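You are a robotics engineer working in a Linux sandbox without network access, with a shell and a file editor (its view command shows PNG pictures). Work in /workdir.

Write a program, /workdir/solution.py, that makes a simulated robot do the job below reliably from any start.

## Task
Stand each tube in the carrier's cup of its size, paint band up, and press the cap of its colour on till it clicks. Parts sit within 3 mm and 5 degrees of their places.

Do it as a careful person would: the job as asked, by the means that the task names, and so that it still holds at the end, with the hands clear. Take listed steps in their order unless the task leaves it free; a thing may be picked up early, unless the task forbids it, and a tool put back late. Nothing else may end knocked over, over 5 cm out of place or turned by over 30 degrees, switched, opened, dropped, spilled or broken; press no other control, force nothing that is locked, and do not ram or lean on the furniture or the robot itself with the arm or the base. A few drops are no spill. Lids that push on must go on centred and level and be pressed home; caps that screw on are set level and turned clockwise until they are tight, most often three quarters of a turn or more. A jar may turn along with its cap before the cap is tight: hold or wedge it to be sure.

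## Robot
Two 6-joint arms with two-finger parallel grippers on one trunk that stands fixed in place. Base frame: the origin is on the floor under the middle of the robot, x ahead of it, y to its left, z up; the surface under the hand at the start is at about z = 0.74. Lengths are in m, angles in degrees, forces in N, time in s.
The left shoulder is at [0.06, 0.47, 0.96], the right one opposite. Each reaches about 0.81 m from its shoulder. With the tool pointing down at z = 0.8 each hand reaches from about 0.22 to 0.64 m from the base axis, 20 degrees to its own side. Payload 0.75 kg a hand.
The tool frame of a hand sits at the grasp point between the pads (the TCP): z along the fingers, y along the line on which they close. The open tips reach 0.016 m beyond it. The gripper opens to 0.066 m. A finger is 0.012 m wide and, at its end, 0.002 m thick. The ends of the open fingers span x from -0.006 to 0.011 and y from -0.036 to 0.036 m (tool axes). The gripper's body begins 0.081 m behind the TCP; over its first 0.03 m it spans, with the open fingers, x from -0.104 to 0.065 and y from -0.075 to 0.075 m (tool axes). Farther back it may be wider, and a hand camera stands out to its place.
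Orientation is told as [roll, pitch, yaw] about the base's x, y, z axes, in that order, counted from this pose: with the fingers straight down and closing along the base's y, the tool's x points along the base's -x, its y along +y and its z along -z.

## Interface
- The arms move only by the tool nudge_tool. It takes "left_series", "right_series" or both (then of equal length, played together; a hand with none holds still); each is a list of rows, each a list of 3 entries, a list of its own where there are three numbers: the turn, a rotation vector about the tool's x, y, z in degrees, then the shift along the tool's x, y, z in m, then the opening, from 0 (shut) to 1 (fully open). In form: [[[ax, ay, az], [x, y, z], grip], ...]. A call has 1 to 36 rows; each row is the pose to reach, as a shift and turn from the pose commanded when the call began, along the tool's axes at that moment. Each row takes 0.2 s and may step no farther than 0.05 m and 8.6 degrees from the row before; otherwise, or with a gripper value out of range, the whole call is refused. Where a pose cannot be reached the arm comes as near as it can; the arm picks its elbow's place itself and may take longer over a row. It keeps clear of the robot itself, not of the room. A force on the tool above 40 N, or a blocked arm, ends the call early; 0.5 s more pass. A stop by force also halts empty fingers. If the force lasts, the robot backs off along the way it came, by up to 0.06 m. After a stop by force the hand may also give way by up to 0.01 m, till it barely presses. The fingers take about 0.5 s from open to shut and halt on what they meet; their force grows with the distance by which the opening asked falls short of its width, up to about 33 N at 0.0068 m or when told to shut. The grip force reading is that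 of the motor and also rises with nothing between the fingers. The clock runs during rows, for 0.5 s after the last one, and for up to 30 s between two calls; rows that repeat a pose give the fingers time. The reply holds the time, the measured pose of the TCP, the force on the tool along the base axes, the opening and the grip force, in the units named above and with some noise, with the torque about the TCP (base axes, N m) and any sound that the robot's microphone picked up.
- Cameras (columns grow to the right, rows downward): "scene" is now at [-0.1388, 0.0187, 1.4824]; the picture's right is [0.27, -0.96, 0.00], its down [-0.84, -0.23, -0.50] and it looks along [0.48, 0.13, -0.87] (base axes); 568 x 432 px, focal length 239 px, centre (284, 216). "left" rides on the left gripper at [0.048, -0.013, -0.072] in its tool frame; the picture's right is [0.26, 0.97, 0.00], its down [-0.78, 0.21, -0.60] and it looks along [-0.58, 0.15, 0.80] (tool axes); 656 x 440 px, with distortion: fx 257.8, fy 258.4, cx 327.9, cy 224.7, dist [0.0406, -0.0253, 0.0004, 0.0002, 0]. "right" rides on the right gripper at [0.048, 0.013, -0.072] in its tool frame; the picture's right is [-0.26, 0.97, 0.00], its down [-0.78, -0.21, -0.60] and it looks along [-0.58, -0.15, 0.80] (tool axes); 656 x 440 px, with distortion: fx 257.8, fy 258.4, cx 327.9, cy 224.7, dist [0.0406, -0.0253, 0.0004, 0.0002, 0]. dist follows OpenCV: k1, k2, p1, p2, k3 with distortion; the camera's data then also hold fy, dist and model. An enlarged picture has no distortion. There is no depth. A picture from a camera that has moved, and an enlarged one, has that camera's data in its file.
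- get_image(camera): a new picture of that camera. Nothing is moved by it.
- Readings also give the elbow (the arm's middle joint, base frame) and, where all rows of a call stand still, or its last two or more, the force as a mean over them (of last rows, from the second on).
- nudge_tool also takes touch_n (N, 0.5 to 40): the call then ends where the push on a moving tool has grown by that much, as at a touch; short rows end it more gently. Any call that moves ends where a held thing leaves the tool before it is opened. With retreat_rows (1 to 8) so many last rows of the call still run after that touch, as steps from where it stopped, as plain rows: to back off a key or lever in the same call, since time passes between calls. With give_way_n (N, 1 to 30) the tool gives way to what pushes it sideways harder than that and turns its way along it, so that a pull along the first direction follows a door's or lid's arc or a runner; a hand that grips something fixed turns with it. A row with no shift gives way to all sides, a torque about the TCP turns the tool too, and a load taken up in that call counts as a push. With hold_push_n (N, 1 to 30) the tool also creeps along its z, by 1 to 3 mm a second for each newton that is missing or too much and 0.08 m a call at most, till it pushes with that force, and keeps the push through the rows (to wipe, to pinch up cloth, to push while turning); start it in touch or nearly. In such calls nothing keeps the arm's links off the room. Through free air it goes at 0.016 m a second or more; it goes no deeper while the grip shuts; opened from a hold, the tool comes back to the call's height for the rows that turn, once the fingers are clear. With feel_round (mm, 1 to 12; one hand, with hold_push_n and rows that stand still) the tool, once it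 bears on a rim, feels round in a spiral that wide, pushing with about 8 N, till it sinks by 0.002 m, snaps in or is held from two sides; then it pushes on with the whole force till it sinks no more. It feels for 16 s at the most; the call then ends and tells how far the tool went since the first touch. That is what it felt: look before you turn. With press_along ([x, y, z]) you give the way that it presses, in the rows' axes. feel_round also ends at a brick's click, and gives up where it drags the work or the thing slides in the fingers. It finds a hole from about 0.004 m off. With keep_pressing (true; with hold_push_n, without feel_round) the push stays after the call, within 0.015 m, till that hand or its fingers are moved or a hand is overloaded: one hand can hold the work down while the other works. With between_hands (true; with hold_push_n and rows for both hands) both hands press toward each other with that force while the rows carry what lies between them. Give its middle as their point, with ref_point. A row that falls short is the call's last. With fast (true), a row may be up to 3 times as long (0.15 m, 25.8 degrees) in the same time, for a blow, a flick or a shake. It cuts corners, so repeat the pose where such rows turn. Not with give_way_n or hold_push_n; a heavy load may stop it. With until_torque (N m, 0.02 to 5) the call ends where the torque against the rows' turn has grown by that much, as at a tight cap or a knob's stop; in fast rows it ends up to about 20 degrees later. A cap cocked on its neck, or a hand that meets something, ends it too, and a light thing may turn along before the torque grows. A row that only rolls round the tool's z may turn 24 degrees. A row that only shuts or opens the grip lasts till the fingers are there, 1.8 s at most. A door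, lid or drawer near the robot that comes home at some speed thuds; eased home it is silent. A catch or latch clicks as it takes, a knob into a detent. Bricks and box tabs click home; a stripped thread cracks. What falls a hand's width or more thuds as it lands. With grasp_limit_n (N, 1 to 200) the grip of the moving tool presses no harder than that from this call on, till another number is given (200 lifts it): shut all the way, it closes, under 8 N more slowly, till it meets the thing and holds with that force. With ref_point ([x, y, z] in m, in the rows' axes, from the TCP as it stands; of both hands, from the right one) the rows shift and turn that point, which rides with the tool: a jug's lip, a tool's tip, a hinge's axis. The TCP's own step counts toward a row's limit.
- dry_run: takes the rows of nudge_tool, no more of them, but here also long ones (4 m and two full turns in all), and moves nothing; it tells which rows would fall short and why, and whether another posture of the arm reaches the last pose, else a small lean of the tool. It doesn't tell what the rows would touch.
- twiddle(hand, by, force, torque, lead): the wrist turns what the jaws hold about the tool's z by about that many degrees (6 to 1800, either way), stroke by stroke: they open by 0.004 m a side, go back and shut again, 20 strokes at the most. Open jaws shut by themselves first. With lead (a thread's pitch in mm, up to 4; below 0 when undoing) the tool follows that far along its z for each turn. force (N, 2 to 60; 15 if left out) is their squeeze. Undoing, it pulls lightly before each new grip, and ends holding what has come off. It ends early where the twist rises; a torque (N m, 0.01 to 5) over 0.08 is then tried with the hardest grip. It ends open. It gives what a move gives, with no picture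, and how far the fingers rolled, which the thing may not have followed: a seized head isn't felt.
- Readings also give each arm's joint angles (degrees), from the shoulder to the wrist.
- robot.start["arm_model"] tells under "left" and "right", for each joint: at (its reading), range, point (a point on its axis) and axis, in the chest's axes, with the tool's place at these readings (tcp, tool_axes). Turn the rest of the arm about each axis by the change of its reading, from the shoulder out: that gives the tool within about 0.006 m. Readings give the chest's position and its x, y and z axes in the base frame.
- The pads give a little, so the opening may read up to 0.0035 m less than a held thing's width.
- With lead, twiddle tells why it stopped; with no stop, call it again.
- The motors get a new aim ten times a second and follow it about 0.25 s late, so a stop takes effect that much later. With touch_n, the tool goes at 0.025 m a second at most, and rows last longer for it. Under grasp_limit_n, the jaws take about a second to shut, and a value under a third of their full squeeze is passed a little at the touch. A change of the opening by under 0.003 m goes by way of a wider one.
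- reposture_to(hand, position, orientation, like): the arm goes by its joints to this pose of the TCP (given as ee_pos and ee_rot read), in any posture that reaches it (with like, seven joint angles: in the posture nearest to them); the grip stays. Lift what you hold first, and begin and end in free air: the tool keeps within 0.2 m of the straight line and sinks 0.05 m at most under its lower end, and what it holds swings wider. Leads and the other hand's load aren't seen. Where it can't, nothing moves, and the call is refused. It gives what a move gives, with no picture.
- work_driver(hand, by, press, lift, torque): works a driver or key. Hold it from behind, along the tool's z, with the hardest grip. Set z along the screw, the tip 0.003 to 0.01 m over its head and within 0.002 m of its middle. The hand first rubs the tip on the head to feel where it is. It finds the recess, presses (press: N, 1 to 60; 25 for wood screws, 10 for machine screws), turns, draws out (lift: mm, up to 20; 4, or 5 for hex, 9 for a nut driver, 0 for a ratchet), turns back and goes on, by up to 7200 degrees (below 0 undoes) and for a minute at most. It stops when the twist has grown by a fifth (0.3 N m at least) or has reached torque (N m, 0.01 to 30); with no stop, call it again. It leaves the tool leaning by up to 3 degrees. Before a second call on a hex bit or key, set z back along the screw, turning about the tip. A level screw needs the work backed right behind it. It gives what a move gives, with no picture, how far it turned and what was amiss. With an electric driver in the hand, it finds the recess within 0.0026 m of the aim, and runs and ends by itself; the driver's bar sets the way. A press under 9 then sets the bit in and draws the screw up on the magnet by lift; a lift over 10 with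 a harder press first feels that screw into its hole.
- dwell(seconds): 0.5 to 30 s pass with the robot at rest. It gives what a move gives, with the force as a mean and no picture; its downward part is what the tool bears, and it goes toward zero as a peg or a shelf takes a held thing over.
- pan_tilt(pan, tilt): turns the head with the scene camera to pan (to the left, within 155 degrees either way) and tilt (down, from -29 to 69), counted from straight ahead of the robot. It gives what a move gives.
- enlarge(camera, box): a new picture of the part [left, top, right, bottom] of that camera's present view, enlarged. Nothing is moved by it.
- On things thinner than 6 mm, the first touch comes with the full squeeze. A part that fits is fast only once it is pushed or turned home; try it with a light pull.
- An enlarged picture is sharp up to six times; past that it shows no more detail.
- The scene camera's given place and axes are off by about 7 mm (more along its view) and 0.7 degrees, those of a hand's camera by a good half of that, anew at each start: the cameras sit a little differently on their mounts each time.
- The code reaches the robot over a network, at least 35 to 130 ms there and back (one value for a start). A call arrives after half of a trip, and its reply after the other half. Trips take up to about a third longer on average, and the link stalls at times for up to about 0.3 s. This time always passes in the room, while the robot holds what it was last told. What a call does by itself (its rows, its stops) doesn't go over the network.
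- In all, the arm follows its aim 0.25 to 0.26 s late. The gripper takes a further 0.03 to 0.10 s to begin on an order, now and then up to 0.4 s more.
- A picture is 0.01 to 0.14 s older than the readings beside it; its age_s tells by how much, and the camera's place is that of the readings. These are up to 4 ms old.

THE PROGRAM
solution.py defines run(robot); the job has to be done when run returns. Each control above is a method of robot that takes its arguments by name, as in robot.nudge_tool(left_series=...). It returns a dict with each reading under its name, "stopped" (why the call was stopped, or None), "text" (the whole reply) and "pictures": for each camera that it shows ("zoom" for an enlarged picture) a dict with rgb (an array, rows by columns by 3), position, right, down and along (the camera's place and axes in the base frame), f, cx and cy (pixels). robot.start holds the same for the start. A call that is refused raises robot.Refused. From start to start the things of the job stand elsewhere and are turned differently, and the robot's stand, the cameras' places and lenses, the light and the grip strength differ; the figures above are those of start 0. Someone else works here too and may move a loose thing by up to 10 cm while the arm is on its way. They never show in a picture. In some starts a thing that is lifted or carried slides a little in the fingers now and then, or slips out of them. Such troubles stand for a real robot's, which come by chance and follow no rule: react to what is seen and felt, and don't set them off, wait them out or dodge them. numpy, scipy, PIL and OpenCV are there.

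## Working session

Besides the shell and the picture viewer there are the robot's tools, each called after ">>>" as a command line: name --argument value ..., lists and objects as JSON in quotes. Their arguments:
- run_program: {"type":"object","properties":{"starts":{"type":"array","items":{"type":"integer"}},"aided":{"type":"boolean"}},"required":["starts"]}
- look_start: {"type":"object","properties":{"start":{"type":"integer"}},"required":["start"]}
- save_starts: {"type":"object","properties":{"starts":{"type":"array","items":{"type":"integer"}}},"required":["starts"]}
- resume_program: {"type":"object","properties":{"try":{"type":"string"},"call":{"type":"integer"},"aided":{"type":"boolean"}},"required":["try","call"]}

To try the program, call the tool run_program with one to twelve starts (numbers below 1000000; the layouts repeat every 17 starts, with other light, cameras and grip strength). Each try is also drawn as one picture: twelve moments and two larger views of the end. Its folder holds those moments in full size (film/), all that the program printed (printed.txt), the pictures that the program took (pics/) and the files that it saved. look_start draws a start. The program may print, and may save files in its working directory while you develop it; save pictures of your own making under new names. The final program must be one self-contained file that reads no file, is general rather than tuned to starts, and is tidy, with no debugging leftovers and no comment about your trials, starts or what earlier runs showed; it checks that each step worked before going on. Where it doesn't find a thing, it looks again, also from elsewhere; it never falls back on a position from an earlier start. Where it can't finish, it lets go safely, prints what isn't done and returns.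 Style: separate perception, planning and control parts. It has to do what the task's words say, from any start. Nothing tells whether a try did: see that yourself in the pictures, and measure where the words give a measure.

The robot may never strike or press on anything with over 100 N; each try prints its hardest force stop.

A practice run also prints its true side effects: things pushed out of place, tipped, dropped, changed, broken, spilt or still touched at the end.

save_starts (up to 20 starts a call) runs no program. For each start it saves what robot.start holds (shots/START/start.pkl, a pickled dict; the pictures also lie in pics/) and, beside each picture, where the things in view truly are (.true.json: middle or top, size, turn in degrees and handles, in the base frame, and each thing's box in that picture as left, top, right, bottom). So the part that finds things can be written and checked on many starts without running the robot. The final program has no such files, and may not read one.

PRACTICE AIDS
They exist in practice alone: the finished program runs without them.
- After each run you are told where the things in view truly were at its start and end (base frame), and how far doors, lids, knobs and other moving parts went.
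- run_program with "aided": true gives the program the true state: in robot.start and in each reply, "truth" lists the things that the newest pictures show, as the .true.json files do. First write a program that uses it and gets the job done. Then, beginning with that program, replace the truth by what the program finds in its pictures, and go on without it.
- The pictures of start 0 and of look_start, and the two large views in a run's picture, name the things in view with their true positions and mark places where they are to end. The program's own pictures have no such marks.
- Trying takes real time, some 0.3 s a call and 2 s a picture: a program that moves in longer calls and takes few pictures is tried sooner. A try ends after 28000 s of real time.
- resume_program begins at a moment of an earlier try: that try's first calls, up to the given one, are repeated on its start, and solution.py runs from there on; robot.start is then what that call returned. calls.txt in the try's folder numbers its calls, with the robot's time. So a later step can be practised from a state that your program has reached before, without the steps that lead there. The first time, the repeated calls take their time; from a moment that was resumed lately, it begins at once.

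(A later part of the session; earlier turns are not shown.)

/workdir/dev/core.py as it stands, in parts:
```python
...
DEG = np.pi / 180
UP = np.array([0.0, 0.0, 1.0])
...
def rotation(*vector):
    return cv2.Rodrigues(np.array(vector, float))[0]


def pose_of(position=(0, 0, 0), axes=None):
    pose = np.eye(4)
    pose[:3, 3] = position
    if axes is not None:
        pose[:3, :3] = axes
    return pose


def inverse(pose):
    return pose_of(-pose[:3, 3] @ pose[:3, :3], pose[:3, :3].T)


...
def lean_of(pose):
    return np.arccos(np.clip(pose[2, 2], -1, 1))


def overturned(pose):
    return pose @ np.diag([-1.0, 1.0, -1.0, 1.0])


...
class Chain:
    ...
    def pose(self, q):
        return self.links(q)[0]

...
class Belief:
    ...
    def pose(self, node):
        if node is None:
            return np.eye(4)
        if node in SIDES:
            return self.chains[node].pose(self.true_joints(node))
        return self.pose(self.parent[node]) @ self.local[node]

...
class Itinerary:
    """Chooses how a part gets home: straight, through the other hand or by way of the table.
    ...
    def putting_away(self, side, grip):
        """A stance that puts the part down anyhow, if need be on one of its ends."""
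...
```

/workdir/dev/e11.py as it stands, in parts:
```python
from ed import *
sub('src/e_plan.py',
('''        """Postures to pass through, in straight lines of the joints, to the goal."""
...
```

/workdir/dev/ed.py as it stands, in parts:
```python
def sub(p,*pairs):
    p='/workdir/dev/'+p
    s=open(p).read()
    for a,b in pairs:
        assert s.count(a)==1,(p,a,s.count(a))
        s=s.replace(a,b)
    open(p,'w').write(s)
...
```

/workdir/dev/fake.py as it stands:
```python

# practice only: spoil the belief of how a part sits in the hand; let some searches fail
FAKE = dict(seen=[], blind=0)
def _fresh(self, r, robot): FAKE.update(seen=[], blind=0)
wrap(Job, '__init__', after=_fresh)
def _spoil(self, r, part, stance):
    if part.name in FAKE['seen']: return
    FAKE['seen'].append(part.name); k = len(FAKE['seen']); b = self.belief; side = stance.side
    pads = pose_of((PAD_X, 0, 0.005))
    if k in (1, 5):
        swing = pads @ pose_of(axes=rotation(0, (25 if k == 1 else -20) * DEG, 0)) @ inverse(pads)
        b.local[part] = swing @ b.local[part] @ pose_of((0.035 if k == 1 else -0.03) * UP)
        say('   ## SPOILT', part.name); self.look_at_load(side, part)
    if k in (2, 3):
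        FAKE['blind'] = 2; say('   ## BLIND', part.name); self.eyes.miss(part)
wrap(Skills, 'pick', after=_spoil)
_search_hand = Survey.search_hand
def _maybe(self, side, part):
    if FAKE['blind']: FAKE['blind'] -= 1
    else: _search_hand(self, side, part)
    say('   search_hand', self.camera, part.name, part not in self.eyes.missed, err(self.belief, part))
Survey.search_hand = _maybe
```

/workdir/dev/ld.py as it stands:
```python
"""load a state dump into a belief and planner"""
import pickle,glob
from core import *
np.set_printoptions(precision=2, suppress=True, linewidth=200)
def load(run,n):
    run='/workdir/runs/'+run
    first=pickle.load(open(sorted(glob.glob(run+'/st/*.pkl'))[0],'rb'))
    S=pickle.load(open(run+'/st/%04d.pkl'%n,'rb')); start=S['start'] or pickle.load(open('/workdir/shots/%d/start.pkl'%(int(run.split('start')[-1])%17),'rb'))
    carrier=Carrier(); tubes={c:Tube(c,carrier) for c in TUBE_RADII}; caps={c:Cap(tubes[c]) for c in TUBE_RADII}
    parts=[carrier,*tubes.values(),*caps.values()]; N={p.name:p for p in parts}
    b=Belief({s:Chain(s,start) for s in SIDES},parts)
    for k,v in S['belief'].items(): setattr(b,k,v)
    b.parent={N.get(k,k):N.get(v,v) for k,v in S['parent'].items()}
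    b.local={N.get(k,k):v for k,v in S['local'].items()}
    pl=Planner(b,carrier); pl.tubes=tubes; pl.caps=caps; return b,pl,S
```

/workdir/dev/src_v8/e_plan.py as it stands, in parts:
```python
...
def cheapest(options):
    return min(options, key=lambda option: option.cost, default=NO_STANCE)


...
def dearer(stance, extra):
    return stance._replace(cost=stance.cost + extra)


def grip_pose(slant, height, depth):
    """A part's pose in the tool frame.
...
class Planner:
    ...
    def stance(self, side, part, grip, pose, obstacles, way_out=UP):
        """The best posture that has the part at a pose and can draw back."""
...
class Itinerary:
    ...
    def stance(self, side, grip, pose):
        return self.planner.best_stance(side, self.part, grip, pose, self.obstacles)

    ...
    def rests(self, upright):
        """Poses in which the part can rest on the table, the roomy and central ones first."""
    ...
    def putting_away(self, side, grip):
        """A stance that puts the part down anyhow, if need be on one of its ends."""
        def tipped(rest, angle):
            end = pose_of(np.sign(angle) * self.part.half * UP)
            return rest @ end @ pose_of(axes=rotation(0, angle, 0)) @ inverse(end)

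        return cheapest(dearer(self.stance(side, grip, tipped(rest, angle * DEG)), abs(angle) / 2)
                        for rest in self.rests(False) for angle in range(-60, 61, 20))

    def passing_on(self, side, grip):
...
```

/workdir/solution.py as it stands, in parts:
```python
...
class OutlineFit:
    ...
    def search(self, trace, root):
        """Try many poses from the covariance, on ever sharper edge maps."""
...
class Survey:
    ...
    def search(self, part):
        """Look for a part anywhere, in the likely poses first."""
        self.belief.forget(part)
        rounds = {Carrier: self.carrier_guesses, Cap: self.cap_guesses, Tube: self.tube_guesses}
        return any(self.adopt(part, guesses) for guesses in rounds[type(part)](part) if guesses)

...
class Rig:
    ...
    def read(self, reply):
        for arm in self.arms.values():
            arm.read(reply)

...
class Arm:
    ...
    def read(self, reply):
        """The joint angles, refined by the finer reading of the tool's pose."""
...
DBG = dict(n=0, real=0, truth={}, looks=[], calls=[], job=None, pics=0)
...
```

```bash
cd /workdir/dev; for k in 171 170 172; do echo == $k; grep -n -E "##|search|note|put_away|set_down|let_go|advance" ../runs/043_start$k/out.txt | cut -c1-170 | head -60; done
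```

```text
== 171
6:   search carrier True [537.06  51.53 740.  ] err [14.   0.6  0. ] tilt 0/0.0
8:   search yellow tube True [506.79 394.55 763.55] err [16.79  2.55 -2.45] tilt 90/90.1
10:   search red tube True [507.39 265.28 767.65] err [17.39  1.28 -2.35] tilt 90/90.3
12:   search blue tube True [510.67 459.84 769.97] err [20.67  3.84 -3.03] tilt 90/89.7
14:   search green tube True [510.5  329.67 774.72] err [20.5   1.67 -2.28] tilt 90/90.2
16:   search yellow cap True [526.39 -97.31 750.31] err [13.39 -1.31  0.31] tilt 0/0.0
18:   search red cap True [443.64 -69.58 750.32] err [10.64 -0.58  0.32] tilt 0/0.0
20:   search blue cap True [ 432.36 -214.85  750.29] err [ 9.36 -0.85  0.29] tilt 0/0.0
22:   search green cap True [ 399.58 -149.17  750.3 ] err [ 9.58 -0.17  0.3 ] tilt 0/0.0
92:100 [91s cpu 18] note_rack
93:100 [98s cpu 24] advance green tube
104:   ## SPOILT green tube
108:123 [117s cpu 25] note green tube the green tube isn't seen where it was
111:   search_hand left green tube True err [-4.97  4.51  1.08] tilt 90/89.4
122:136 [157s cpu 46] advance green tube
164:172 [191s cpu 48] let_go left green tube carrier  
167:178 [196s cpu 48] advance green cap
178:   ## BLIND green cap
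179:200 [212s cpu 49] note green cap the green cap isn't seen where it was
182:   search_hand left green cap False err [-4.39  2.06  0.73] tilt 0/1.3
183:   search_hand scene green cap False err [-4.39  2.06  0.73] tilt 0/1.3
194:213 [229s cpu 56] advance green cap
195:213 [229s cpu 56] put_away left green cap
196:213 [240s cpu 67] set_down green cap 
200:225 [262s cpu 68] let_go left green cap   
201:   ## heard 226 thud, thud
202:   ## MOVED 227 green cap [0.421, -0.091, 0.034] -> [0.534, -0.26, 0.021] 135.0 90
203:   ## MOVED 228 green cap [0.534, -0.26, 0.021] -> [0.641, -0.366, 0.021] 135.0 90
204:   ## MOVED 229 green cap [0.641, -0.366, 0.021] -> [0.76, -0.483, 0.021] -44.0 90
205:   ## MOVED 230 green cap [0.76, -0.483, 0.021] -> [0.769, -0.492, 0.021] -45.0 90
209:   ## MOVED 231 green cap [0.769, -0.492, 0.021] -> [0.789, -0.512, 0.021] -45.0 90
213:231 [268s cpu 68] note green cap the green cap isn't seen where it was
218:   ## MOVED 232 green cap [0.789, -0.512, 0.021] -> [0.83, -0.552, 0.021] 136.0 90
230:   search green cap False  
231:   search green cap False  
232:   search green cap False  
234:   search green cap False  
236:   search green cap False  
238:   search green cap False  
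240:   search green cap False  
242:   search green cap False  
244:   search green cap False  
246:   search green cap False  
248:   search green cap False  
250:   search green cap False  
252:   search green cap False  
254:   search green cap False  
256:   search green cap False  
257:309 [345s cpu 83] advance blue tube
268:   ## BLIND blue tube
269:331 [366s cpu 83] note blue tube the blue tube isn't seen where it was
272:   search_hand left blue tube False err [-5.29  7.02 -0.85] tilt 90/89.8
273:   search_hand scene blue tube False err [-5.29  7.02 -0.85] tilt 90/89.8
283:   search green cap False  
284:   search green cap False  
285:   search green cap False  
287:   search green cap False  
289:   search green cap False  
291:   search green cap False  
293:   search green cap False  
== 170
6:   search carrier True [388.38  68.88 740.01] err [-8.61  9.19  0.01] tilt 0/0.0
8:   search yellow tube True [330.   401.66 765.54] err [-10.     9.66  -0.46] tilt 90/90.3
10:   search red tube True [332.65 273.23 768.21] err [-7.35  9.23 -1.79] tilt 90/89.8
12:   search blue tube True [332.07 466.52 772.2 ] err [-7.93 10.52 -0.8 ] tilt 90/89.2
14:   search green tube True [333.39 337.24 776.6 ] err [-6.61  9.24 -0.4 ] tilt 90/89.4
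16:   search yellow cap True [ 329.63 -122.05  750.3 ] err [-5.37  6.95  0.3 ] tilt 0/0.0
18:   search red cap True [ 378.81 -322.32  750.3 ] err [-4.19  5.68  0.3 ] tilt 0/0.0
20:   search blue cap True [277.66 -47.6  750.3 ] err [-5.34  6.4   0.3 ] tilt 0/0.0
22:   search green cap True [530.78 -58.71 750.3 ] err [-2.22  8.29  0.3 ] tilt 0/0.0
94:110 [96s cpu 22] note_rack
95:110 [106s cpu 32] advance green tube
106:   ## SPOILT green tube
110:132 [126s cpu 33] note green tube the green tube isn't seen where it was
113:   search_hand left green tube True err [-0.08  0.33  1.27] tilt 90/89.8
124:145 [170s cpu 59] advance green tube
168:185 [207s cpu 61] let_go left green tube carrier  
170:191 [211s cpu 61] advance blue tube
181:   ## BLIND blue tube
182:216 [228s cpu 62] note blue tube the blue tube isn't seen where it was
185:   search_hand left blue tube False err [2.11 0.13 0.26] tilt 90/89.8
186:   search_hand scene blue tube False err [2.11 0.13 0.26] tilt 90/89.8
197:227 [247s cpu 73] advance blue tube
198:227 [247s cpu 73] put_away left blue tube
199:227 [257s cpu 83] set_down blue tube 
202:   ## STOP 233 reposture_to stopped (left hand): the held thing left the tool; the commanded pose is now the measured one
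203:233 [277s cpu 83] note blue tube the left arm was stopped: stopped (left hand): the held thing left the tool; the commanded pose is now the measured one
211:   search blue tube True [573.11 294.67 753.42] err [ 4.11 -1.33 -1.58] tilt 90/89.9
218:251 [304s cpu 98] advance green cap
229:   ## BLIND green cap
230:269 [326s cpu 98] note green cap the green cap isn't seen where it was
234:   search_hand right green cap False err [-0.83 -4.5  -0.26] tilt 0/0.6
235:   search_hand scene green cap False err [-0.83 -4.5  -0.26] tilt 0/0.6
245:282 [349s cpu 109] advance green cap
246:282 [349s cpu 109] put_away right green cap
247:282 [359s cpu 119] set_down green cap 
251:294 [390s cpu 120] let_go right green cap   
258:300 [394s cpu 120] note green cap the green cap isn't seen where it was
274:   search green cap True [ 483.74 -264.2   750.3 ] err [-1.26 -4.2  -0.7 ] tilt 180/180.0
276:315 [413s cpu 132] advance blue tube
287:334 [433s cpu 132] advance blue tube
329:373 [471s cpu 134] let_go left blue tube carrier  
331:379 [475s cpu 135] advance blue cap
342:406 [496s cpu 136] advance blue cap
391:   ## heard 447 snap
392:448 [541s cpu 138] let_go right blue cap blue tube  
395:454 [545s cpu 138] advance red tube
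406:   ## SPOILT red tube
410:476 [564s cpu 139] note red tube the red tube isn't seen where it was
413:   search_hand left red tube True err [ 0.53 -1.52  0.53] tilt 90/89.5
424:490 [603s cpu 154] advance red tube
466:532 [650s cpu 156] let_go left red tube carrier  
468:538 [654s cpu 157] advance red cap
479:561 [673s cpu 157] advance red cap
553:   ## heard 621 snap
554:622 [733s cpu 160] let_go right red cap red tube  
557:628 [736s cpu 160] advance yellow tube
568:653 [751s cpu 161] advance yellow tube
610:698 [787s cpu 163] let_go left yellow tube carrier  
612:704 [791s cpu 163] advance yellow cap
623:733 [809s cpu 165] advance yellow cap
== 172
6:   search carrier True [538.35  10.01 740.01] err [-10.07   3.     0.01] tilt 0/0.0
8:   search yellow tube True [329.   342.79 763.58] err [-11.     0.79  -2.42] tilt 90/89.9
10:   search red tube True [331.15 215.53 766.12] err [-8.85  1.53 -3.88] tilt 90/90.1
12:   search blue tube True [330.8  408.43 769.5 ] err [-9.2   2.43 -3.5 ] tilt 90/89.3
14:   search green tube True [332.24 279.94 773.38] err [-7.76  1.94 -3.62] tilt 90/89.9
16:   search yellow cap True [ 336.79 -178.72  750.3 ] err [-8.21 -0.72  0.3 ] tilt 0/0.0
18:   search red cap True [ 333.48 -117.23  750.3 ] err [-8.52 -0.23  0.3 ] tilt 0/0.0
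20:   search blue cap True [ 282.8  -421.01  750.3 ] err [-8.2  -2.01  0.3 ] tilt 0/0.0
22:   search green cap True [ 355.22 -292.83  750.3 ] err [-7.78 -0.83  0.3 ] tilt 0/0.0
77:103 [90s cpu 17] note_rack
78:103 [95s cpu 22] advance yellow tube
89:   ## SPOILT yellow tube
93:128 [115s cpu 23] note yellow tube the yellow tube isn't seen where it was
96:   search_hand left yellow tube True err [1.43 0.36 0.14] tilt 90/90.2
107:145 [157s cpu 41] advance yellow tube
151:187 [197s cpu 43] let_go left yellow tube carrier  
153:193 [202s cpu 43] advance yellow cap
164:   ## BLIND yellow cap
165:227 [235s cpu 52] note yellow cap the yellow cap isn't seen where it was
169:   search_hand right yellow cap False err [ 1.57 -0.95  0.16] tilt 0/1.0
170:   search_hand scene yellow cap False err [ 1.57 -0.95  0.16] tilt 0/1.0
180:245 [253s cpu 58] advance yellow cap
181:245 [253s cpu 58] put_away right yellow cap
182:245 [265s cpu 69] set_down yellow cap 
186:257 [291s cpu 69] let_go right yellow cap   
192:263 [295s cpu 69] advance yellow cap
199:   search yellow cap True [ 460.84 -180.14  752.87] err [ 1.84 -1.14 -0.13] tilt 90/89.8
201:271 [303s cpu 70] note yellow cap the yellow cap isn't seen where it was
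215:286 [318s cpu 76] advance blue tube
226:   ## BLIND blue tube
227:303 [335s cpu 76] note blue tube the blue tube isn't seen where it was
230:   search_hand left blue tube False err [ 1.58  1.78 -1.17] tilt 90/90.0
231:   search_hand scene blue tube False err [ 1.58  1.78 -1.17] tilt 90/90.0
242:315 [350s cpu 82] advance blue tube
243:315 [350s cpu 82] put_away left blue tube
244:315 [362s cpu 94] set_down blue tube 
248:327 [386s cpu 94] let_go left blue tube   
251:333 [390s cpu 94] advance blue tube
262:349 [403s cpu 95] advance blue tube
308:386 [442s cpu 97] let_go left blue tube carrier  
310:392 [447s cpu 97] advance blue cap
321:417 [469s cpu 98] advance blue cap
363:   ## heard 458 snap
364:459 [517s cpu 100] let_go right blue cap blue tube  
367:465 [522s cpu 100] advance green tube
378:   ## SPOILT green tube
382:491 [543s cpu 101] note green tube the green tube isn't seen where it was
385:   search_hand left green tube True err [1.66 0.91 0.21] tilt 90/90.0
396:504 [581s cpu 115] advance green tube
443:549 [629s cpu 118] let_go left green tube carrier  
445:555 [633s cpu 118] advance green cap
456:580 [653s cpu 119] advance green cap
501:   ## heard 620 snap
502:621 [699s cpu 121] let_go right green cap green tube  
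505:627 [703s cpu 121] advance yellow cap
516:652 [721s cpu 121] advance yellow cap
564:   ## heard 695 snap
565:696 [761s cpu 123] let_go right yellow cap yellow tube  
568:702 [765s cpu 123] advance red tube
579:728 [781s cpu 124] advance red tube
```

```bash
cd /workdir/dev; export OMP_NUM_THREADS=1; sed -n 194,203p ../runs/043_start171/out.txt | cut -c1-200; sed -n 245,258p ../runs/043_start170/out.txt | cut -c1-200;  sed -n 180,200p ../runs/043_start172/out.txt | cut -c1-200; ls ../runs/043_start171/ov | awk -F_ '$1>212 && $1<232' | tr '\n' ' '; python3 - <<'EOF'
from ld import *
b,pl,S=load('043_start171',213); cap=pl.caps['green']
it=Itinerary(pl,cap); st=it.putting_away('left',b.local[cap]); print(st.cost, b.chains['left'].pose(st.q)@st.grip, b.local[cap])
EOF
```

```text
213 [229s cpu 56] advance green cap
213 [229s cpu 56] put_away left green cap
213 [240s cpu 67] set_down green cap 
     218 left green cap found n 59 share 0.91 sur 0.4 innov [-0.14  0.43  0.02] err [-6.    3.71 -3.31] tilt 72/70.1
     221 left green cap found n 58 share 0.90 sur 0.5 innov [ 0.01 -0.07  0.11] err [-6.04  3.75 -3.45] tilt 71/69.9
     224 left green cap found n 58 share 0.91 sur 1.6 innov [ 0.1  -0.12  0.04] err [-6.18  3.11 -3.57] tilt 72/70.5
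225 [262s cpu 68] let_go left green cap   
   ## heard 226 thud, thud
   ## MOVED 227 green cap [0.421, -0.091, 0.034] -> [0.534, -0.26, 0.021] 135.0 90
   ## MOVED 228 green cap [0.534, -0.26, 0.021] -> [0.641, -0.366, 0.021] 135.0 90
282 [349s cpu 109] advance green cap
282 [349s cpu 109] put_away right green cap
282 [359s cpu 119] set_down green cap 
     287 right green cap found n 60 share 0.98 sur 1.3 innov [-0.41 -1.27 -1.17] err [-1.84 -3.47  0.23] tilt 71/70.1
     290 right green cap found n 59 share 0.97 sur 1.7 innov [ 0.05 -0.11 -0.33] err [-1.46 -3.71 -0.06] tilt 71/70.2
     293 right green cap found n 60 share 0.97 sur 1.2 innov [-0.03  0.07  0.13] err [-2.37 -3.83  0.5 ] tilt 71/69.9
294 [390s cpu 120] let_go right green cap   
      poor 299 right green cap seen 1.00 share 0.11 surprise 4.3
      poor 299 right green cap seen 0.85 share 0.36 surprise 3.2
     299 right green cap missing WIDE n 69 share 0.36 sur 3.2 innov [ 20.63 -21.33  -9.55] err [-25.44  20.44  13.02] tilt 180/70.0
      poor 300 scene green cap seen 0.72 share 0.28 surprise 4.9
      poor 300 scene green cap seen 0.65 share 0.36 surprise 2.4
     300 scene green cap missing WIDE n 53 share 0.36 sur 2.4 innov [ 12.49 -21.4    1.5 ] err [-25.44  20.44  13.02] tilt 180/70.0
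300 [394s cpu 120] note green cap the green cap isn't seen where it was
245 [253s cpu 58] advance yellow cap
245 [253s cpu 58] put_away right yellow cap
245 [265s cpu 69] set_down yellow cap 
     250 right yellow cap found n 35 share 0.97 sur 1.3 innov [ 0.5   0.88 -1.69] err [ 2.93 -1.   -0.26] tilt 70/68.6
     253 right yellow cap found n 35 share 0.91 sur 1.6 innov [-0.28  0.02 -0.07] err [ 2.48 -1.49  0.73] tilt 72/69.9
     256 right yellow cap found n 35 share 0.94 sur 1.8 innov [ 0.07 -0.15 -0.22] err [ 2.89 -1.33  0.08] tilt 72/69.7
257 [291s cpu 69] let_go right yellow cap   
      poor 262 right yellow cap seen 1.00 share 0.50 surprise 0.8
      poor 262 right yellow cap seen 1.00 share 0.47 surprise 0.4
     262 right yellow cap missing WIDE n 58 share 0.47 sur 0.4 innov [ 0.38  2.24 -2.  ] err [ 0.56 -0.56  3.52] tilt 90/70.0
      poor 263 scene yellow cap seen 1.00 share 0.57 surprise 0.4
     263 scene yellow cap found WIDE n 54 share 0.70 sur 0.6 innov [-0.78  0.27  0.19] err [-0.24 -0.23  3.6 ] tilt 90/70.0
263 [295s cpu 69] advance yellow cap
263 [295s cpu 69] fetch yellow cap
263 [296s cpu 69] pick yellow cap 
263 [296s cpu 69] grasp yellow cap  
      poor 270 right yellow cap seen 0.74 share 0.44 surprise 0.4
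      poor 270 right yellow cap seen 0.74 share 0.44 surprise 0.5
     270 right yellow cap missing WIDE n 43 share 0.44 sur 0.5 innov [ 1.09  0.45 -2.03] err [-0.24 -0.23  3.6 ] tilt 90/70.0
   search yellow cap True [ 460.84 -180.14  752.87] err [ 1.84 -1.14 -0.13] tilt 90/89.8
     271 right yellow cap found n 58 share 0.93 sur 0.7 innov [-0.12 -0.11 -0.01] err [ 1.63 -0.97 -0.11] tilt 90/89.7
213_scene.jpg 218_left.jpg 221_left.jpg 224_left.jpg 230_left.jpg 231_scene.jpg 10.023822132316496 [[ 0.7   0.26  0.66  0.28]
 [ 0.39  0.64 -0.66  0.18]
 [-0.6   0.73  0.34  0.76]
 [ 0.    0.    0.    1.  ]] [[-0.5   0.6  -0.62  0.  ]
 [ 0.77  0.64 -0.01 -0.  ]
 [ 0.4  -0.48 -0.78  0.01]
 [ 0.    0.    0.    1.  ]]
```

```bash
cd /workdir/dev; export OMP_NUM_THREADS=1 OPENBLAS_NUM_THREADS=1; sed -n 197,204p ../runs/043_start170/out.txt | cut -c1-200; sed -n 228,234p ../runs/043_start170/calls.txt; cat > e3.py <<'EOF'
from ed import sub
sub('src/e_plan.py',('''        """A stance that puts the part down anyhow, if need be on one of its ends."""
        def tipped(rest, angle):
            end = pose_of(np.sign(angle) * self.part.half * UP)
            return rest @ end @ pose_of(axes=rotation(0, angle, 0)) @ inverse(end)

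        return cheapest(dearer(self.stance(side, grip, tipped(rest, angle * DEG)), abs(angle) / 2)
                        for rest in self.rests(False) for angle in range(-60, 61, 20))
''','''        """A stance that puts the part down anyhow.

        A cap rolls easily, so it is stood on an end if it can be; a tube may be let down askew.
        """
        def tipped(rest, angle):
            end = pose_of(np.sign(angle) * self.part.half * UP)
            return rest @ end @ pose_of(axes=rotation(0, angle, 0)) @ inverse(end)

        if isinstance(self.part, Cap):
            options = [(0, pose) for rest in self.rests(True) for pose in (rest, overturned(rest))]
            options += [(20, rest) for rest in self.rests(False)]
        else:
            options = [(abs(angle) / 2, tipped(rest, angle * DEG))
                       for rest in self.rests(False) for angle in range(-60, 61, 20)]
        return cheapest(dearer(self.stance(side, grip, pose), extra) for extra, pose in options)
'''))
EOF
python3 e3.py; python3 build.py fake.py; python3 - <<'EOF'
from ld import *
import time
for run,n,side,c in (('043_start171',213,'left','green'),('043_start170',282,'right','green'),('043_start172',245,'right','yellow')):
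    b,pl,S=load(run,n); cap=pl.caps[c]
    for grip in [b.local[cap]]+[grip_pose(s*DEG,0.002,0.009) for s in (0,55,70,90,144)]:
        t=time.time(); it=Itinerary(pl,cap); st=it.putting_away(side,grip); P=b.chains[side].pose(st.q)@st.grip; print(run,round(st.cost,1),P[:3,3],round(lean_of(P)/DEG),'%.1fs'%(time.time()-t))
b,pl,S=load('043_start170',227); tube=pl.tubes['blue']; st=Itinerary(pl,tube).putting_away('left',b.local[tube]); P=b.chains['left'].pose(st.q)@st.grip; print(st.cost,P)
EOF
```

```text
227 [247s cpu 73] advance blue tube
227 [247s cpu 73] put_away left blue tube
227 [257s cpu 83] set_down blue tube 
      poor 232 left blue tube seen 0.21 share 0.48 surprise 3.8
     232 left blue tube hidden n 44 share 0.48 sur 3.8 innov [2.36 0.2  7.55] err [-48.65   0.49  62.79] tilt 90/89.9
   ## STOP 233 reposture_to stopped (left hand): the held thing left the tool; the commanded pose is now the measured one
233 [277s cpu 83] note blue tube the left arm was stopped: stopped (left hand): the held thing left the tool; the commanded pose is now the measured one
233 [277s cpu 83] take_stock
228 257.1 s reposture_to
229 258.3 s reposture_to
230 259.4 s reposture_to
231 260.8 s dwell
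232 260.8 s get_image
233 261.6 s reposture_to
234 262.4 s reposture_to
043_start171 0.3 [0.28 0.12 0.75] 0 1.9s
043_start171 0.0 [0.34 0.12 0.75] 0 1.1s
043_start171 1.8 [0.34 0.12 0.75] 0 1.9s
043_start171 20.0 [0.34 0.18 0.76] 90 1.8s
043_start171 20.0 [0.4  0.12 0.76] 90 1.9s
043_start171 0.1 [0.28 0.24 0.75] 180 2.0s
043_start170 0.0 [ 0.64 -0.24  0.75] 0 1.9s
043_start170 0.0 [ 0.46 -0.24  0.75] 0 1.0s
043_start170 2.0 [ 0.46 -0.24  0.75] 0 1.9s
043_start170 20.1 [ 0.46 -0.24  0.76] 90 1.7s
043_start170 20.0 [ 0.46 -0.18  0.76] 90 1.5s
043_start170 0.1 [ 0.28 -0.24  0.75] 180 1.8s
043_start172 0.0 [ 0.64 -0.24  0.75] 0 1.8s
043_start172 0.0 [ 0.46 -0.24  0.75] 0 1.1s
043_start172 2.0 [ 0.52 -0.3   0.75] 0 1.9s
043_start172 20.1 [ 0.28 -0.06  0.75] 90 2.0s
043_start172 20.0 [ 0.46 -0.18  0.75] 90 2.0s
043_start172 0.3 [ 0.46 -0.24  0.75] 180 2.2s
0.24333938814062292 [[-0.    1.   -0.    0.52]
 [ 0.   -0.   -1.    0.3 ]
 [-1.   -0.   -0.    0.76]
 [ 0.    0.    0.    1.  ]]
```

>>> run_program --starts '[171,173,174,175]' --aided true

```text
start 171: the program ran to its end; ended at 803 s after 801 calls; force stops 0; side effects: none; picture: runs/044_start171/film.png
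truly, at the start (base frame, m): tube carrier middle [0.524, 0.045, 0.763], turned 9.0 degrees; yellow banded tube middle [0.49, 0.392, 0.766], turned -90.0 degrees; red banded tube middle [0.49, 0.264, 0.77], turned -90.0 degrees; blue banded tube middle [0.49, 0.456, 0.773], turned -90.0 degrees; green banded tube middle [0.49, 0.328, 0.777], turned -90.0 degrees; end cap middle [0.513, -0.096, 0.75], turned -36.0 degrees; end cap middle [0.433, -0.069, 0.75], turned -14.0 degrees; end cap middle [0.423, -0.214, 0.75], turned 63.0 degrees; end cap middle [0.39, -0.149, 0.75], turned -85.0 degrees
truly, at the end (base frame, m): tube carrier middle [0.525, 0.045, 0.763], turned 9.0 degrees; yellow banded tube middle [0.42, 0.034, 0.813], turned 36.0 degrees; red banded tube middle [0.484, 0.045, 0.813], turned -131.0 degrees; blue banded tube middle [0.553, 0.055, 0.813], turned -137.0 degrees; green banded tube middle [0.628, 0.067, 0.813], turned -146.0 degrees; end cap middle [0.42, 0.034, 0.871], turned 2.0 degrees; end cap middle [0.484, 0.045, 0.871], turned -5.0 degrees; end cap middle [0.553, 0.055, 0.871], turned 72.0 degrees; end cap middle [0.628, 0.067, 0.871], turned 137.0 degrees
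Setback: the green tube isn't seen where it was
Setback: the green cap isn't seen where it was
Setback: the blue tube isn't seen where it was
Setback: the red tube isn't seen where it was
All tubes stand and all caps clicked.

start 173: the program ran to its end; ended at 801 s after 894 calls; force stops 0; side effects: none; picture: runs/044_start173/film.png
truly, at the start (base frame, m): tube carrier middle [0.534, -0.013, 0.763], turned -177.0 degrees; yellow banded tube middle [0.39, 0.342, 0.766], turned -90.0 degrees; red banded tube middle [0.39, 0.214, 0.77], turned -90.0 degrees; blue banded tube middle [0.39, 0.406, 0.773], turned -90.0 degrees; green banded tube middle [0.39, 0.278, 0.777], turned -90.0 degrees; end cap middle [0.365, -0.272, 0.75], turned 3.0 degrees; end cap middle [0.325, 0.089, 0.75], turned 157.0 degrees; end cap middle [0.438, -0.216, 0.75], turned 90.0 degrees; end cap middle [0.468, -0.288, 0.75], turned -145.0 degrees
truly, at the end (base frame, m): tube carrier middle [0.535, -0.013, 0.763], turned -177.0 degrees; yellow banded tube middle [0.639, -0.013, 0.813], turned -26.0 degrees; red banded tube middle [0.575, -0.017, 0.813], turned -138.0 degrees; blue banded tube middle [0.505, -0.021, 0.813], turned -137.0 degrees; green banded tube middle [0.43, -0.025, 0.813], turned -133.0 degrees; end cap middle [0.639, -0.013, 0.871], turned 10.0 degrees; end cap middle [0.575, -0.017, 0.871], turned 170.0 degrees; end cap middle [0.505, -0.021, 0.871], turned -126.0 degrees; end cap middle [0.43, -0.025, 0.871], turned 27.0 degrees
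Setback: the yellow tube isn't seen where it was
Setback: the yellow cap isn't seen where it was
Setback: the red tube isn't seen where it was
Setback: the blue tube isn't seen where it was
All tubes stand and all caps clicked.

start 174: the program ran to its end; ended at 868 s after 923 calls; force stops 0; side effects: none; picture: runs/044_start174/film.png
truly, at the start (base frame, m): tube carrier middle [0.634, -0.173, 0.763], turned 30.0 degrees; yellow banded tube middle [0.44, 0.292, 0.766], turned -90.0 degrees; red banded tube middle [0.44, 0.164, 0.77], turned -90.0 degrees; blue banded tube middle [0.44, 0.356, 0.773], turned -90.0 degrees; green banded tube middle [0.44, 0.228, 0.777], turned -90.0 degrees; end cap middle [0.685, -0.387, 0.75], turned -52.0 degrees; end cap middle [0.305, -0.207, 0.75], turned 16.0 degrees; end cap middle [0.503, -0.446, 0.75], turned 113.0 degrees; end cap middle [0.366, -0.061, 0.75], turned -9.0 degrees
truly, at the end (base frame, m): tube carrier middle [0.634, -0.172, 0.763], turned 30.0 degrees; yellow banded tube middle [0.54, -0.219, 0.813], turned -29.0 degrees; red banded tube middle [0.596, -0.187, 0.813], turned 151.0 degrees; blue banded tube middle [0.657, -0.152, 0.813], turned -77.0 degrees; green banded tube middle [0.722, -0.115, 0.813], turned 120.0 degrees; end cap middle [0.54, -0.219, 0.871], turned -31.0 degrees; end cap middle [0.596, -0.187, 0.871], turned -154.0 degrees; end cap middle [0.657, -0.152, 0.871], turned -97.0 degrees; end cap middle [0.722, -0.115, 0.871], turned -28.0 degrees
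Setback: the green tube isn't seen where it was
Setback: the green cap isn't seen where it was
Setback: the blue tube isn't seen where it was
Setback: the red tube isn't seen where it was
All tubes stand and all caps clicked.

start 175: the program ran to its end; ended at 913 s after 929 calls; force stops 0; side effects: none; picture: runs/044_start175/film.png
truly, at the start (base frame, m): tube carrier middle [0.502, 0.023, 0.763], turned -31.0 degrees; yellow banded tube middle [0.34, 0.392, 0.766], turned -90.0 degrees; red banded tube middle [0.34, 0.264, 0.77], turned -90.0 degrees; blue banded tube middle [0.34, 0.456, 0.773], turned -90.0 degrees; green banded tube middle [0.34, 0.328, 0.777], turned -90.0 degrees; end cap middle [0.453, -0.182, 0.75], turned -70.0 degrees; end cap middle [0.279, -0.193, 0.75], turned -157.0 degrees; end cap middle [0.268, -0.126, 0.75], turned 115.0 degrees; end cap middle [0.304, -0.036, 0.75], turned -22.0 degrees
truly, at the end (base frame, m): tube carrier middle [0.503, 0.023, 0.763], turned -31.0 degrees; yellow banded tube middle [0.416, 0.082, 0.813], turned 55.0 degrees; red banded tube middle [0.471, 0.048, 0.813], turned -156.0 degrees; blue banded tube middle [0.531, 0.013, 0.813], turned -171.0 degrees; green banded tube middle [0.595, -0.027, 0.813], turned -30.0 degrees; end cap middle [0.416, 0.082, 0.871], turned 38.0 degrees; end cap middle [0.471, 0.048, 0.871], turned 55.0 degrees; end cap middle [0.531, 0.013, 0.871], turned -177.0 degrees; end cap middle [0.595, -0.027, 0.871], turned 93.0 degrees
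Setback: the green tube isn't seen where it was
Setback: the left arm was stopped: stopped (left hand): the held thing left the tool; the commanded pose is now the measured one
Setback: the green cap isn't seen where it was
Setback: the blue tube isn't seen where it was
Setback: the red tube isn't seen where it was
Setback: the yellow tube isn't seen where it was
All tubes stand and all caps clicked.
```

```bash
cd /workdir/dev; python3 build.py clean; cp ../solution.py clean_v3.py; wc -l ../solution.py; awk 'length>100{print FILENAME": "FNR}' ../solution.py; python3 - <<'EOF'
import ast,re,collections
src=open('/workdir/solution.py').read(); t=ast.parse(src)
words=collections.Counter(re.findall(r'[A-Za-z_]\w*',src))
names=[]
for n in ast.walk(t):
    if isinstance(n,(ast.FunctionDef,ast.ClassDef)): names.append(n.name)
    elif isinstance(n,ast.Name) and isinstance(n.ctx,ast.Store): names.append(n.id)
    elif isinstance(n,ast.Attribute) and isinstance(n.ctx,ast.Store): names.append(n.attr)
    elif isinstance(n,ast.arg): names.append(n.arg)
    elif isinstance(n,ast.alias): names.append((n.asname or n.name).split('.')[0])
print('once only:',sorted({n for n in names if words[n]==1}))
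print([l for l in src.splitlines() if re.search(r'open\(|pickle|truth|start \d|trial|debug|DBG|TODO|time\.sleep',l)])
EOF
cat src/a_base.py
```

```text
2341 ../solution.py
once only: []
[]
"""Stand four banded tubes in the carrier's cups and press their caps on.

Perception keeps one estimate of the parts, the cameras and the arms' own
errors, and corrects it by fitting the parts' outlines to the pictures.
Planning picks hands, grips, postures and paths on that estimate.  Control
moves the soft arms in small, corrected steps.  The job ties them together,
checks every step and starts afresh from a new look when one fails.

Lengths are in metres and angles in radians; poses are 4 x 4 matrices.
"""
import functools
import itertools
from collections import Counter, namedtuple

import cv2
import numpy as np
from scipy.spatial.transform import Rotation

SIDES = ("left", "right")
OTHER = {"left": "right", "right": "left"}
TABLE = 0.74
FULL_OPENING = 0.066
DEG = np.pi / 180
UP = np.array([0.0, 0.0, 1.0])
FINGERS_DOWN = np.diag([-1.0, 1.0, -1.0])


class Setback(Exception):
    """A step did not work out; the job looks again and plans anew."""


# --------------------------------------------------------------------------
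# Geometry
# --------------------------------------------------------------------------

def length(vectors):
    return np.sqrt(np.sum(np.square(vectors), axis=-1))


def unit(vectors):
    return vectors / np.maximum(length(vectors), 1e-12)[..., None]


def rotation(*vector):
    return cv2.Rodrigues(np.array(vector, float))[0]


def pose_of(position=(0, 0, 0), axes=None):
    pose = np.eye(4)
    pose[:3, 3] = position
    if axes is not None:
        pose[:3, :3] = axes
    return pose


def inverse(pose):
    return pose_of(-pose[:3, 3] @ pose[:3, :3], pose[:3, :3].T)


def carry(pose, points):
    return np.asarray(points) @ pose[:3, :3].T + pose[:3, 3]


def shifted(pose, shift):
    return pose_of(pose[:3, 3] + shift, pose[:3, :3])


def spun(pose, angle):
    """The pose turned about its own z."""
    return pose @ pose_of(axes=rotation(0, 0, angle))


def from_twist(twist):
    return pose_of(twist[:3], rotation(*twist[3:]))


def to_twist(pose):
    turn = Rotation.from_matrix(pose[:3, :3]).as_rotvec()
    return np.r_[pose[:3, 3], turn]


def adjoint(pose):
    """Takes a twist from the pose's frame to its parent's."""
    matrix = np.zeros((6, 6))
    matrix[:3, :3] = matrix[3:, 3:] = pose[:3, :3]
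    matrix[:3, 3:] = np.cross(pose[:3, 3], pose[:3, :3].T).T
    return matrix


def righted(pose, axis=UP):
    """The pose turned the shortest way until its z lies along the axis."""
    normal = np.cross(pose[:3, 2], axis)
    angle = np.arctan2(length(normal), pose[:3, 2] @ axis)
    about = unit(normal) if length(normal) > 1e-9 else pose[:3, 0]
    return pose_of(pose[:3, 3], rotation(*about * angle) @ pose[:3, :3])


def turned_like(pose, like):
    """The pose turned about its z to match another as nearly as it can."""
    return righted(pose_of(pose[:3, 3], like[:3, :3]), pose[:3, 2])


def lean_of(pose):
    return np.arccos(np.clip(pose[2, 2], -1, 1))


def overturned(pose):
    return pose @ np.diag([-1.0, 1.0, -1.0, 1.0])


def lying(position, heading):
    """A pose whose z lies level along the heading and whose x points down."""
    return pose_of(position, rotation(0, 0, heading) @ rotation(0, np.pi / 2, 0))


def tool_axes(heading, lean):
    """The fingers lean from straight down toward the heading."""
    return rotation(0, 0, heading) @ rotation(0, -lean, 0) @ FINGERS_DOWN


def rod(start, end, start_radius, end_radius):
    """A chain of balls, as rows of x, y, z and radius."""
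    start, end = np.r_[start, start_radius], np.r_[end, end_radius]
    count = length((end - start)[:3]) / ((start_radius + end_radius) / 2)
    return np.linspace(start, end, int(count) + 2)


def carry_balls(pose, balls):
    return np.c_[carry(pose, balls[:, :3]), balls[:, 3]]


def ball_gap(balls, others):
    apart = length(balls[:, None, :3] - others[None, :, :3])
    return np.min(apart - balls[:, 3:] - others[:, 3])


def balls_hide(balls, eye, points, beyond=False):
    """Which sight lines run into a ball (also behind the point, if asked)."""
    centres = balls[:, :3] - eye
    outside = length(centres) > balls[:, 3] + 0.01
    centres, radii = centres[outside], balls[outside, 3]
    along = unit(points - eye) @ centres.T
    limit = np.inf if beyond else length(points - eye)[:, None]
    miss = np.sum(centres ** 2, axis=1) - along ** 2
    return np.any((miss < radii ** 2) & (along > 0) & (along < limit), axis=1)


class Cylinders:
    """Solid cylinders, given as rows of centre, axis, half length, radius."""

    def __init__(self, rows):
        rows = np.reshape(rows, (-1, 8))
        self.centres, self.axes = rows[:, :3], rows[:, 3:6]
        self.halves, self.radii = rows[:, 6], rows[:, 7]

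    def gap(self, balls):
        offsets = balls[:, None, :3] - self.centres
        along = np.sum(offsets * self.axes, axis=-1)
        across = np.sqrt(np.abs(np.sum(offsets ** 2, axis=-1) - along ** 2))
        outside = np.hypot(np.maximum(np.abs(along) - self.halves, 0),
                           np.maximum(across - self.radii, 0))
        return np.min(outside - balls[:, 3:], initial=1.0)

    def hide(self, eye, points, grow, beyond=False):
        """Which sight lines run into a cylinder grown by so much."""
        rays, start = points - eye, eye - self.centres
        ray_z = rays @ self.axes.T + 1e-12
        start_z = np.sum(start * self.axes, axis=1)
        a = np.sum(rays ** 2, axis=1)[:, None] - ray_z ** 2 + 1e-12
        b = rays @ start.T - ray_z * start_z
        c = np.sum(start ** 2, axis=1) - start_z ** 2 - (self.radii + grow) ** 2
        root = np.sqrt(np.maximum(b * b - a * c, 0))
        ends = [(sign * (self.halves + grow) - start_z) / ray_z for sign in (1, -1)]
        enter = np.maximum(np.maximum((-b - root) / a, np.minimum(*ends)), 0)
        leave = np.minimum((-b + root) / a, np.maximum(*ends))
        return np.any(enter < (leave if beyond else np.minimum(leave, 1)), axis=1)


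# --------------------------------------------------------------------------
# Models of the parts and of the arms
# --------------------------------------------------------------------------

# How the logarithm of red, green and blue rises on entering a surface.  Bare
# steel mirrors its surroundings, so that any change counts as its edge.
TINTS = {
    "yellow": (0.5, 0.5, -1.0),
    "red": (1.0, -0.75, -0.25),
    "blue": (-0.75, -0.25, 1.0),
    "green": (-1.0, 1.0, 0.0),
    "black": (-0.33, -0.33, -0.33),
    "grey": (-1.0, 0.0, 1.0),
    "steel": (0.0, 0.0, 0.0),
}
TUBE_RADII = {"yellow": 0.010, "red": 0.0125, "blue": 0.015, "green": 0.0175}
EDGE_STEP = 0.002


def edge_rows(points, tangents, outwards, tint):
    """An outline is rows of a point, its tangent, the way out and the tint."""
    return np.hstack(np.broadcast_arrays(points, tangents, outwards, TINTS[tint]))


def straight_edge(start, end, outward, tint, step=EDGE_STEP):
    start, end = np.array(start), np.array(end)
    count = max(int(length(end - start) / step), 1)
    points = start + np.outer((np.arange(count) + 0.5) / count, end - start)
    return edge_rows(points, unit(end - start), outward, tint)


def round_edge(height, radius, middle, half_angle, tint, outward=None):
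    count = max(int(2 * half_angle * radius / EDGE_STEP), 3)
    angles = middle + np.linspace(-half_angle, half_angle, count + 2)[1:-1]
    radial = np.c_[np.cos(angles), np.sin(angles), np.zeros(count)]
    return edge_rows(radius * radial + height * UP, np.cross(UP, radial),
                     radial if outward is None else outward, tint)


def facing(eye, radius):
    """Middle and half angle of the side of a cylinder that the eye sees."""
    ratio = min(radius / max(length(eye[:2]), 1e-9), 0.99)
    return np.arctan2(eye[1], eye[0]), np.arccos(ratio)


def flanks(eye, radius, low, high, tint):
    middle, half_angle = facing(eye, radius)
    edges = []
    for angle in (middle - half_angle, middle + half_angle):
        radial = np.array([np.cos(angle), np.sin(angle), 0])
        edges.append(straight_edge(radius * radial + low * UP,
                                   radius * radial + high * UP, radial, tint))
    return edges


def end_edge(eye, radius, height, way, tint):
    """The outline at the end of a cylinder that faces up (way 1) or down."""
    middle, half_angle = facing(eye, radius)
    if (eye[2] - height) * way > 0:
        return round_edge(height, radius, middle + np.pi, np.pi - half_angle, tint)
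    return round_edge(height, radius, middle, half_angle, tint, way * UP)


def silhouette(eye, radius, low, high, tint):
    return flanks(eye, radius, low, high, tint) + [
        end_edge(eye, radius, low, -1, tint), end_edge(eye, radius, high, 1, tint)]


class RoundPart:
    """A tube or a cap; its frame is at its middle, with z toward its top.

    It belongs on its mate, at the pose of its seat there, and goes into or
    over the mate's mouth by its depth.
    """

    def home(self, layout):
        return layout[self.mate] @ self.seat

    def cylinders(self, pose):
        return [np.r_[pose[:3, 3], pose[:3, 2], self.half, self.radius]]

    def balls(self):
        end = max(self.half - self.radius / 2, 0) * UP
        return rod(-end, end, 1.1 * self.radius, 1.1 * self.radius)


class Tube(RoundPart):
    half = 0.065
    band = (0.0195, 0.037)
    depth = 0.037
    wall = 0.0021

    def __init__(self, colour, carrier):
        self.name, self.colour, self.mate = colour + " tube", colour, carrier
        self.radius = TUBE_RADII[colour]
        self.mass = 12 * self.radius
        self.seat = pose_of((carrier.cups[colour], 0, carrier.floor + self.half))
        self.height_in_rack = 0.012 + np.sqrt(2) * self.radius

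    def outline(self, eye):
        low, high = self.band
        middle, half_angle = facing(eye, self.radius)
        edges = flanks(eye, self.radius, -self.half, low, "steel")
        edges += flanks(eye, self.radius, low, high, self.colour)
        edges += flanks(eye, self.radius, high, self.half, "steel")
        for way, height in ((-1, low), (1, high)):
            edges.append(round_edge(height, self.radius, middle, half_angle,
                                    self.colour, way * UP))
            edges.append(end_edge(eye, self.radius, way * self.half, way, "steel"))
            if way * eye[2] - self.half > 0.3 * length(eye[:2]):
                bore = self.radius - self.wall
                edges.append(round_edge(way * self.half, bore, 0, np.pi, "black"))
        return np.vstack(edges)


class Cap(RoundPart):
    half = 0.0103
    depth = 0.0175
    bevel = 0.0005
    mass = 0.01

    def __init__(self, tube):
        self.name, self.colour, self.mate = tube.colour + " cap", tube.colour, tube
        self.radius = tube.radius + 0.003
        self.seat = pose_of((tube.half - self.depth + self.half) * UP)

    def outline(self, eye):
        end = self.half - self.bevel
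        return np.vstack(silhouette(eye, self.radius, -end, end, self.colour))


class Carrier:
    """Its frame lies on the table under the row of cups, x along the row."""

    name = "carrier"
    cups = {"yellow": -0.1055, "red": -0.040, "blue": 0.0303, "green": 0.1057}
    wall, floor, rim = 0.0063, 0.008, 0.045
    corners = np.array([[-0.1445, -0.0468, 0.0075], [0.1445, -0.0468, 0.0075],
                        [0.1445, 0.0351, 0.0075], [-0.1445, 0.0351, 0.0075]])

    def cylinders(self, pose):
        half = (self.rim - self.floor) / 2
        return [np.r_[carry(pose, (x, 0, self.floor + half)), pose[:3, 2], half,
                      TUBE_RADII[colour] + self.wall] for colour, x in self.cups.items()]

    def outline(self, eye):
        edges = []
        for colour, x in self.cups.items():
            cup = np.vstack(silhouette(eye - (x, 0, 0), TUBE_RADII[colour] + self.wall,
                                       self.floor, self.rim, "black"))
            cup[:, 0] += x
            edges.append(cup)
        for start, end in zip(self.corners, np.roll(self.corners, -1, axis=0)):
            outward = np.cross(unit(end - start), UP)
            drop = start[2] * UP * (outward @ (eye - start) > 0)
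            edges.append(straight_edge(start - drop, end - drop, outward, "grey", 0.006))
        return np.vstack(edges)


# The robot's own deck overhangs the table's near edge; a huge cylinder stands in for it.
DECK = np.r_[0.185 - 100, 0, TABLE, UP, 0.095, 100]
PAD_X = 0.0025
FINGER = np.vstack(
    [rod((PAD_X + spread * 0.002, 0.002, 0.013), (0.005 + spread * 0.019, 0.012, -0.05),
         0.003, 0.011) for spread in (-1, 0, 1)]
    + [rod((x, 0.012, -0.06), (x, 0.012, -0.07), 0.013, 0.013) for x in (-0.008, 0.014)])
PALM = np.vstack([
    rod((0, -0.062, -0.093), (0, 0.062, -0.093), 0.022, 0.022),
    rod((0, 0, -0.115), (0, 0, -0.2), 0.03, 0.036),
    rod((-0.03, 0, -0.116), (-0.06, 0, -0.116), 0.018, 0.018),
    rod((-0.07, 0, -0.113), (-0.088, 0, -0.106), 0.026, 0.026)])


class Chain:
    """Kinematics and shape of one arm, from the robot's own model of it."""

    def __init__(self, side, start):
        model = start["arm_model"][side]
        points = np.array(model["point"])
        self.sign = 1 if side == "left" else -1
        self.shoulder = points[1] + start["chest position"]
        upper = points[3] - points[1]
        self.upper, self.fore = length(upper), length(points[5] - points[3])
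        self.hand = length(model["tcp"] - points[5])
        self.crank = np.arccos(upper[2] / self.upper) - model["at"][1] * DEG
        self.low, self.high = np.delete(model["range"], 2, axis=0).T * DEG
        tool = read_pose(start, side)
        self.camera = inverse(tool) @ picture_pose(start["pictures"][side])
        housing = self.camera[:3, 3] - 0.013 * self.camera[:3, 2]
        stalk = rod(housing, housing * (0.5, 1, 1), 0.013, 0.008)
        self.body = np.vstack([PALM, stalk])

    def links(self, q):
        """The tool's pose, and each joint's axis and a point on it."""
        base = rotation(0, 0, -self.sign * q[0])
        rise = q[1] + self.crank
        elbow = self.shoulder + self.upper * base @ (np.sin(rise), 0, np.cos(rise))
        fore = base @ rotation(0, q[1] + q[2], 0)
        wrist = elbow + self.fore * fore[:, 2]
        hand = fore @ rotation(0, 0, -self.sign * q[3]) @ rotation(0, q[4], 0)
        tool = pose_of(wrist + self.hand * hand[:, 2],
                       hand @ rotation(0, 0, -self.sign * q[5]))
        axes = np.array([-self.sign * UP, base[:, 1], base[:, 1], -self.sign * fore[:, 2],
                         hand[:, 1], -self.sign * hand[:, 2]])
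        return tool, axes, np.array([self.shoulder] * 2 + [elbow] + [wrist] * 3)

    def pose(self, q):
        return self.links(q)[0]

    def jacobian(self, q):
        """Twists about the base's origin, one column for each joint."""
        _, axes, points = self.links(q)
        return np.hstack([np.cross(points, axes), axes]).T

    def torques(self, q, load):
        """The pull of gravity on each joint, in N m."""
        tool, axes, points = self.links(q)
        shoulder, elbow, wrist, tip = points[1], points[2], points[3], tool[:3, 3]
        weights = ((2, 0.8, (shoulder + 2 * elbow) / 3), (3, 0.75, (elbow + wrist) / 2),
                   (6, 0.75, (wrist + tip) / 2), (6, load, tip))
        torques = np.zeros(6)
        for joints, mass, centre in weights:
            levers = np.sum(np.cross(UP, centre - points) * axes, axis=1)
            torques[:joints] += 9.81 * mass * levers[:joints]
        return torques

    def postures(self, pose):
        """The joint angles that give the pose, whatever the joints' ranges."""
        wrist = pose[:3, 3] - self.hand * pose[:3, 2] - self.shoulder
        reach = length(wrist)
        if not 0.1 < reach < self.upper + self.fore:
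            return []
        upper, fore = self.upper, self.fore
        swing = np.arctan2(wrist[1], wrist[0])
        lift = (np.arccos(wrist[2] / reach) - self.crank
                - np.arccos((upper ** 2 + reach ** 2 - fore ** 2) / (2 * upper * reach)))
        bend = self.crank + np.arccos((reach ** 2 - upper ** 2 - fore ** 2) / (2 * upper * fore))
        rest = (rotation(0, 0, swing) @ rotation(0, lift + bend, 0)).T @ pose[:3, :3]
        return [np.array([-self.sign * swing, lift, bend,
                          -self.sign * np.arctan2(way * rest[1, 2], way * rest[0, 2]),
                          way * np.arccos(np.clip(rest[2, 2], -1, 1)),
                          -self.sign * np.arctan2(way * rest[2, 1], -way * rest[2, 0])])
                for way in (1, -1)]

    def margin(self, q):
        return min(np.min(q - self.low), np.min(self.high - q))

    def balls(self, q, opening):
        """The fingers, and the rest of the hand and the arm, as balls."""
        tool, _, points = self.links(q)
        shoulder, elbow, wrist = points[1:4]
        finger = FINGER + (0, opening / 2, 0, 0)
        fingers = carry_balls(tool, np.vstack([finger, finger * (1, -1, 1, 1)]))
        forearm = unit(elbow - wrist)
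        return fingers, np.vstack([
            carry_balls(tool, self.body),
            rod(wrist + 0.03 * forearm, wrist + 0.09 * forearm, 0.042, 0.05),
            rod(wrist + 0.13 * forearm, elbow, 0.033, 0.04),
            rod(elbow, shoulder, 0.05, 0.06)])


def read_pose(reply, side):
    turn = Rotation.from_euler("xyz", reply[side + "_ee_rot"], degrees=True)
    return pose_of(reply[side + "_ee_pos"], turn.as_matrix() @ FINGERS_DOWN)


def picture_pose(picture):
    axes = np.array([picture["right"], picture["down"], picture["along"]]).T
    return pose_of(picture["position"], Rotation.from_matrix(axes).as_matrix())
```

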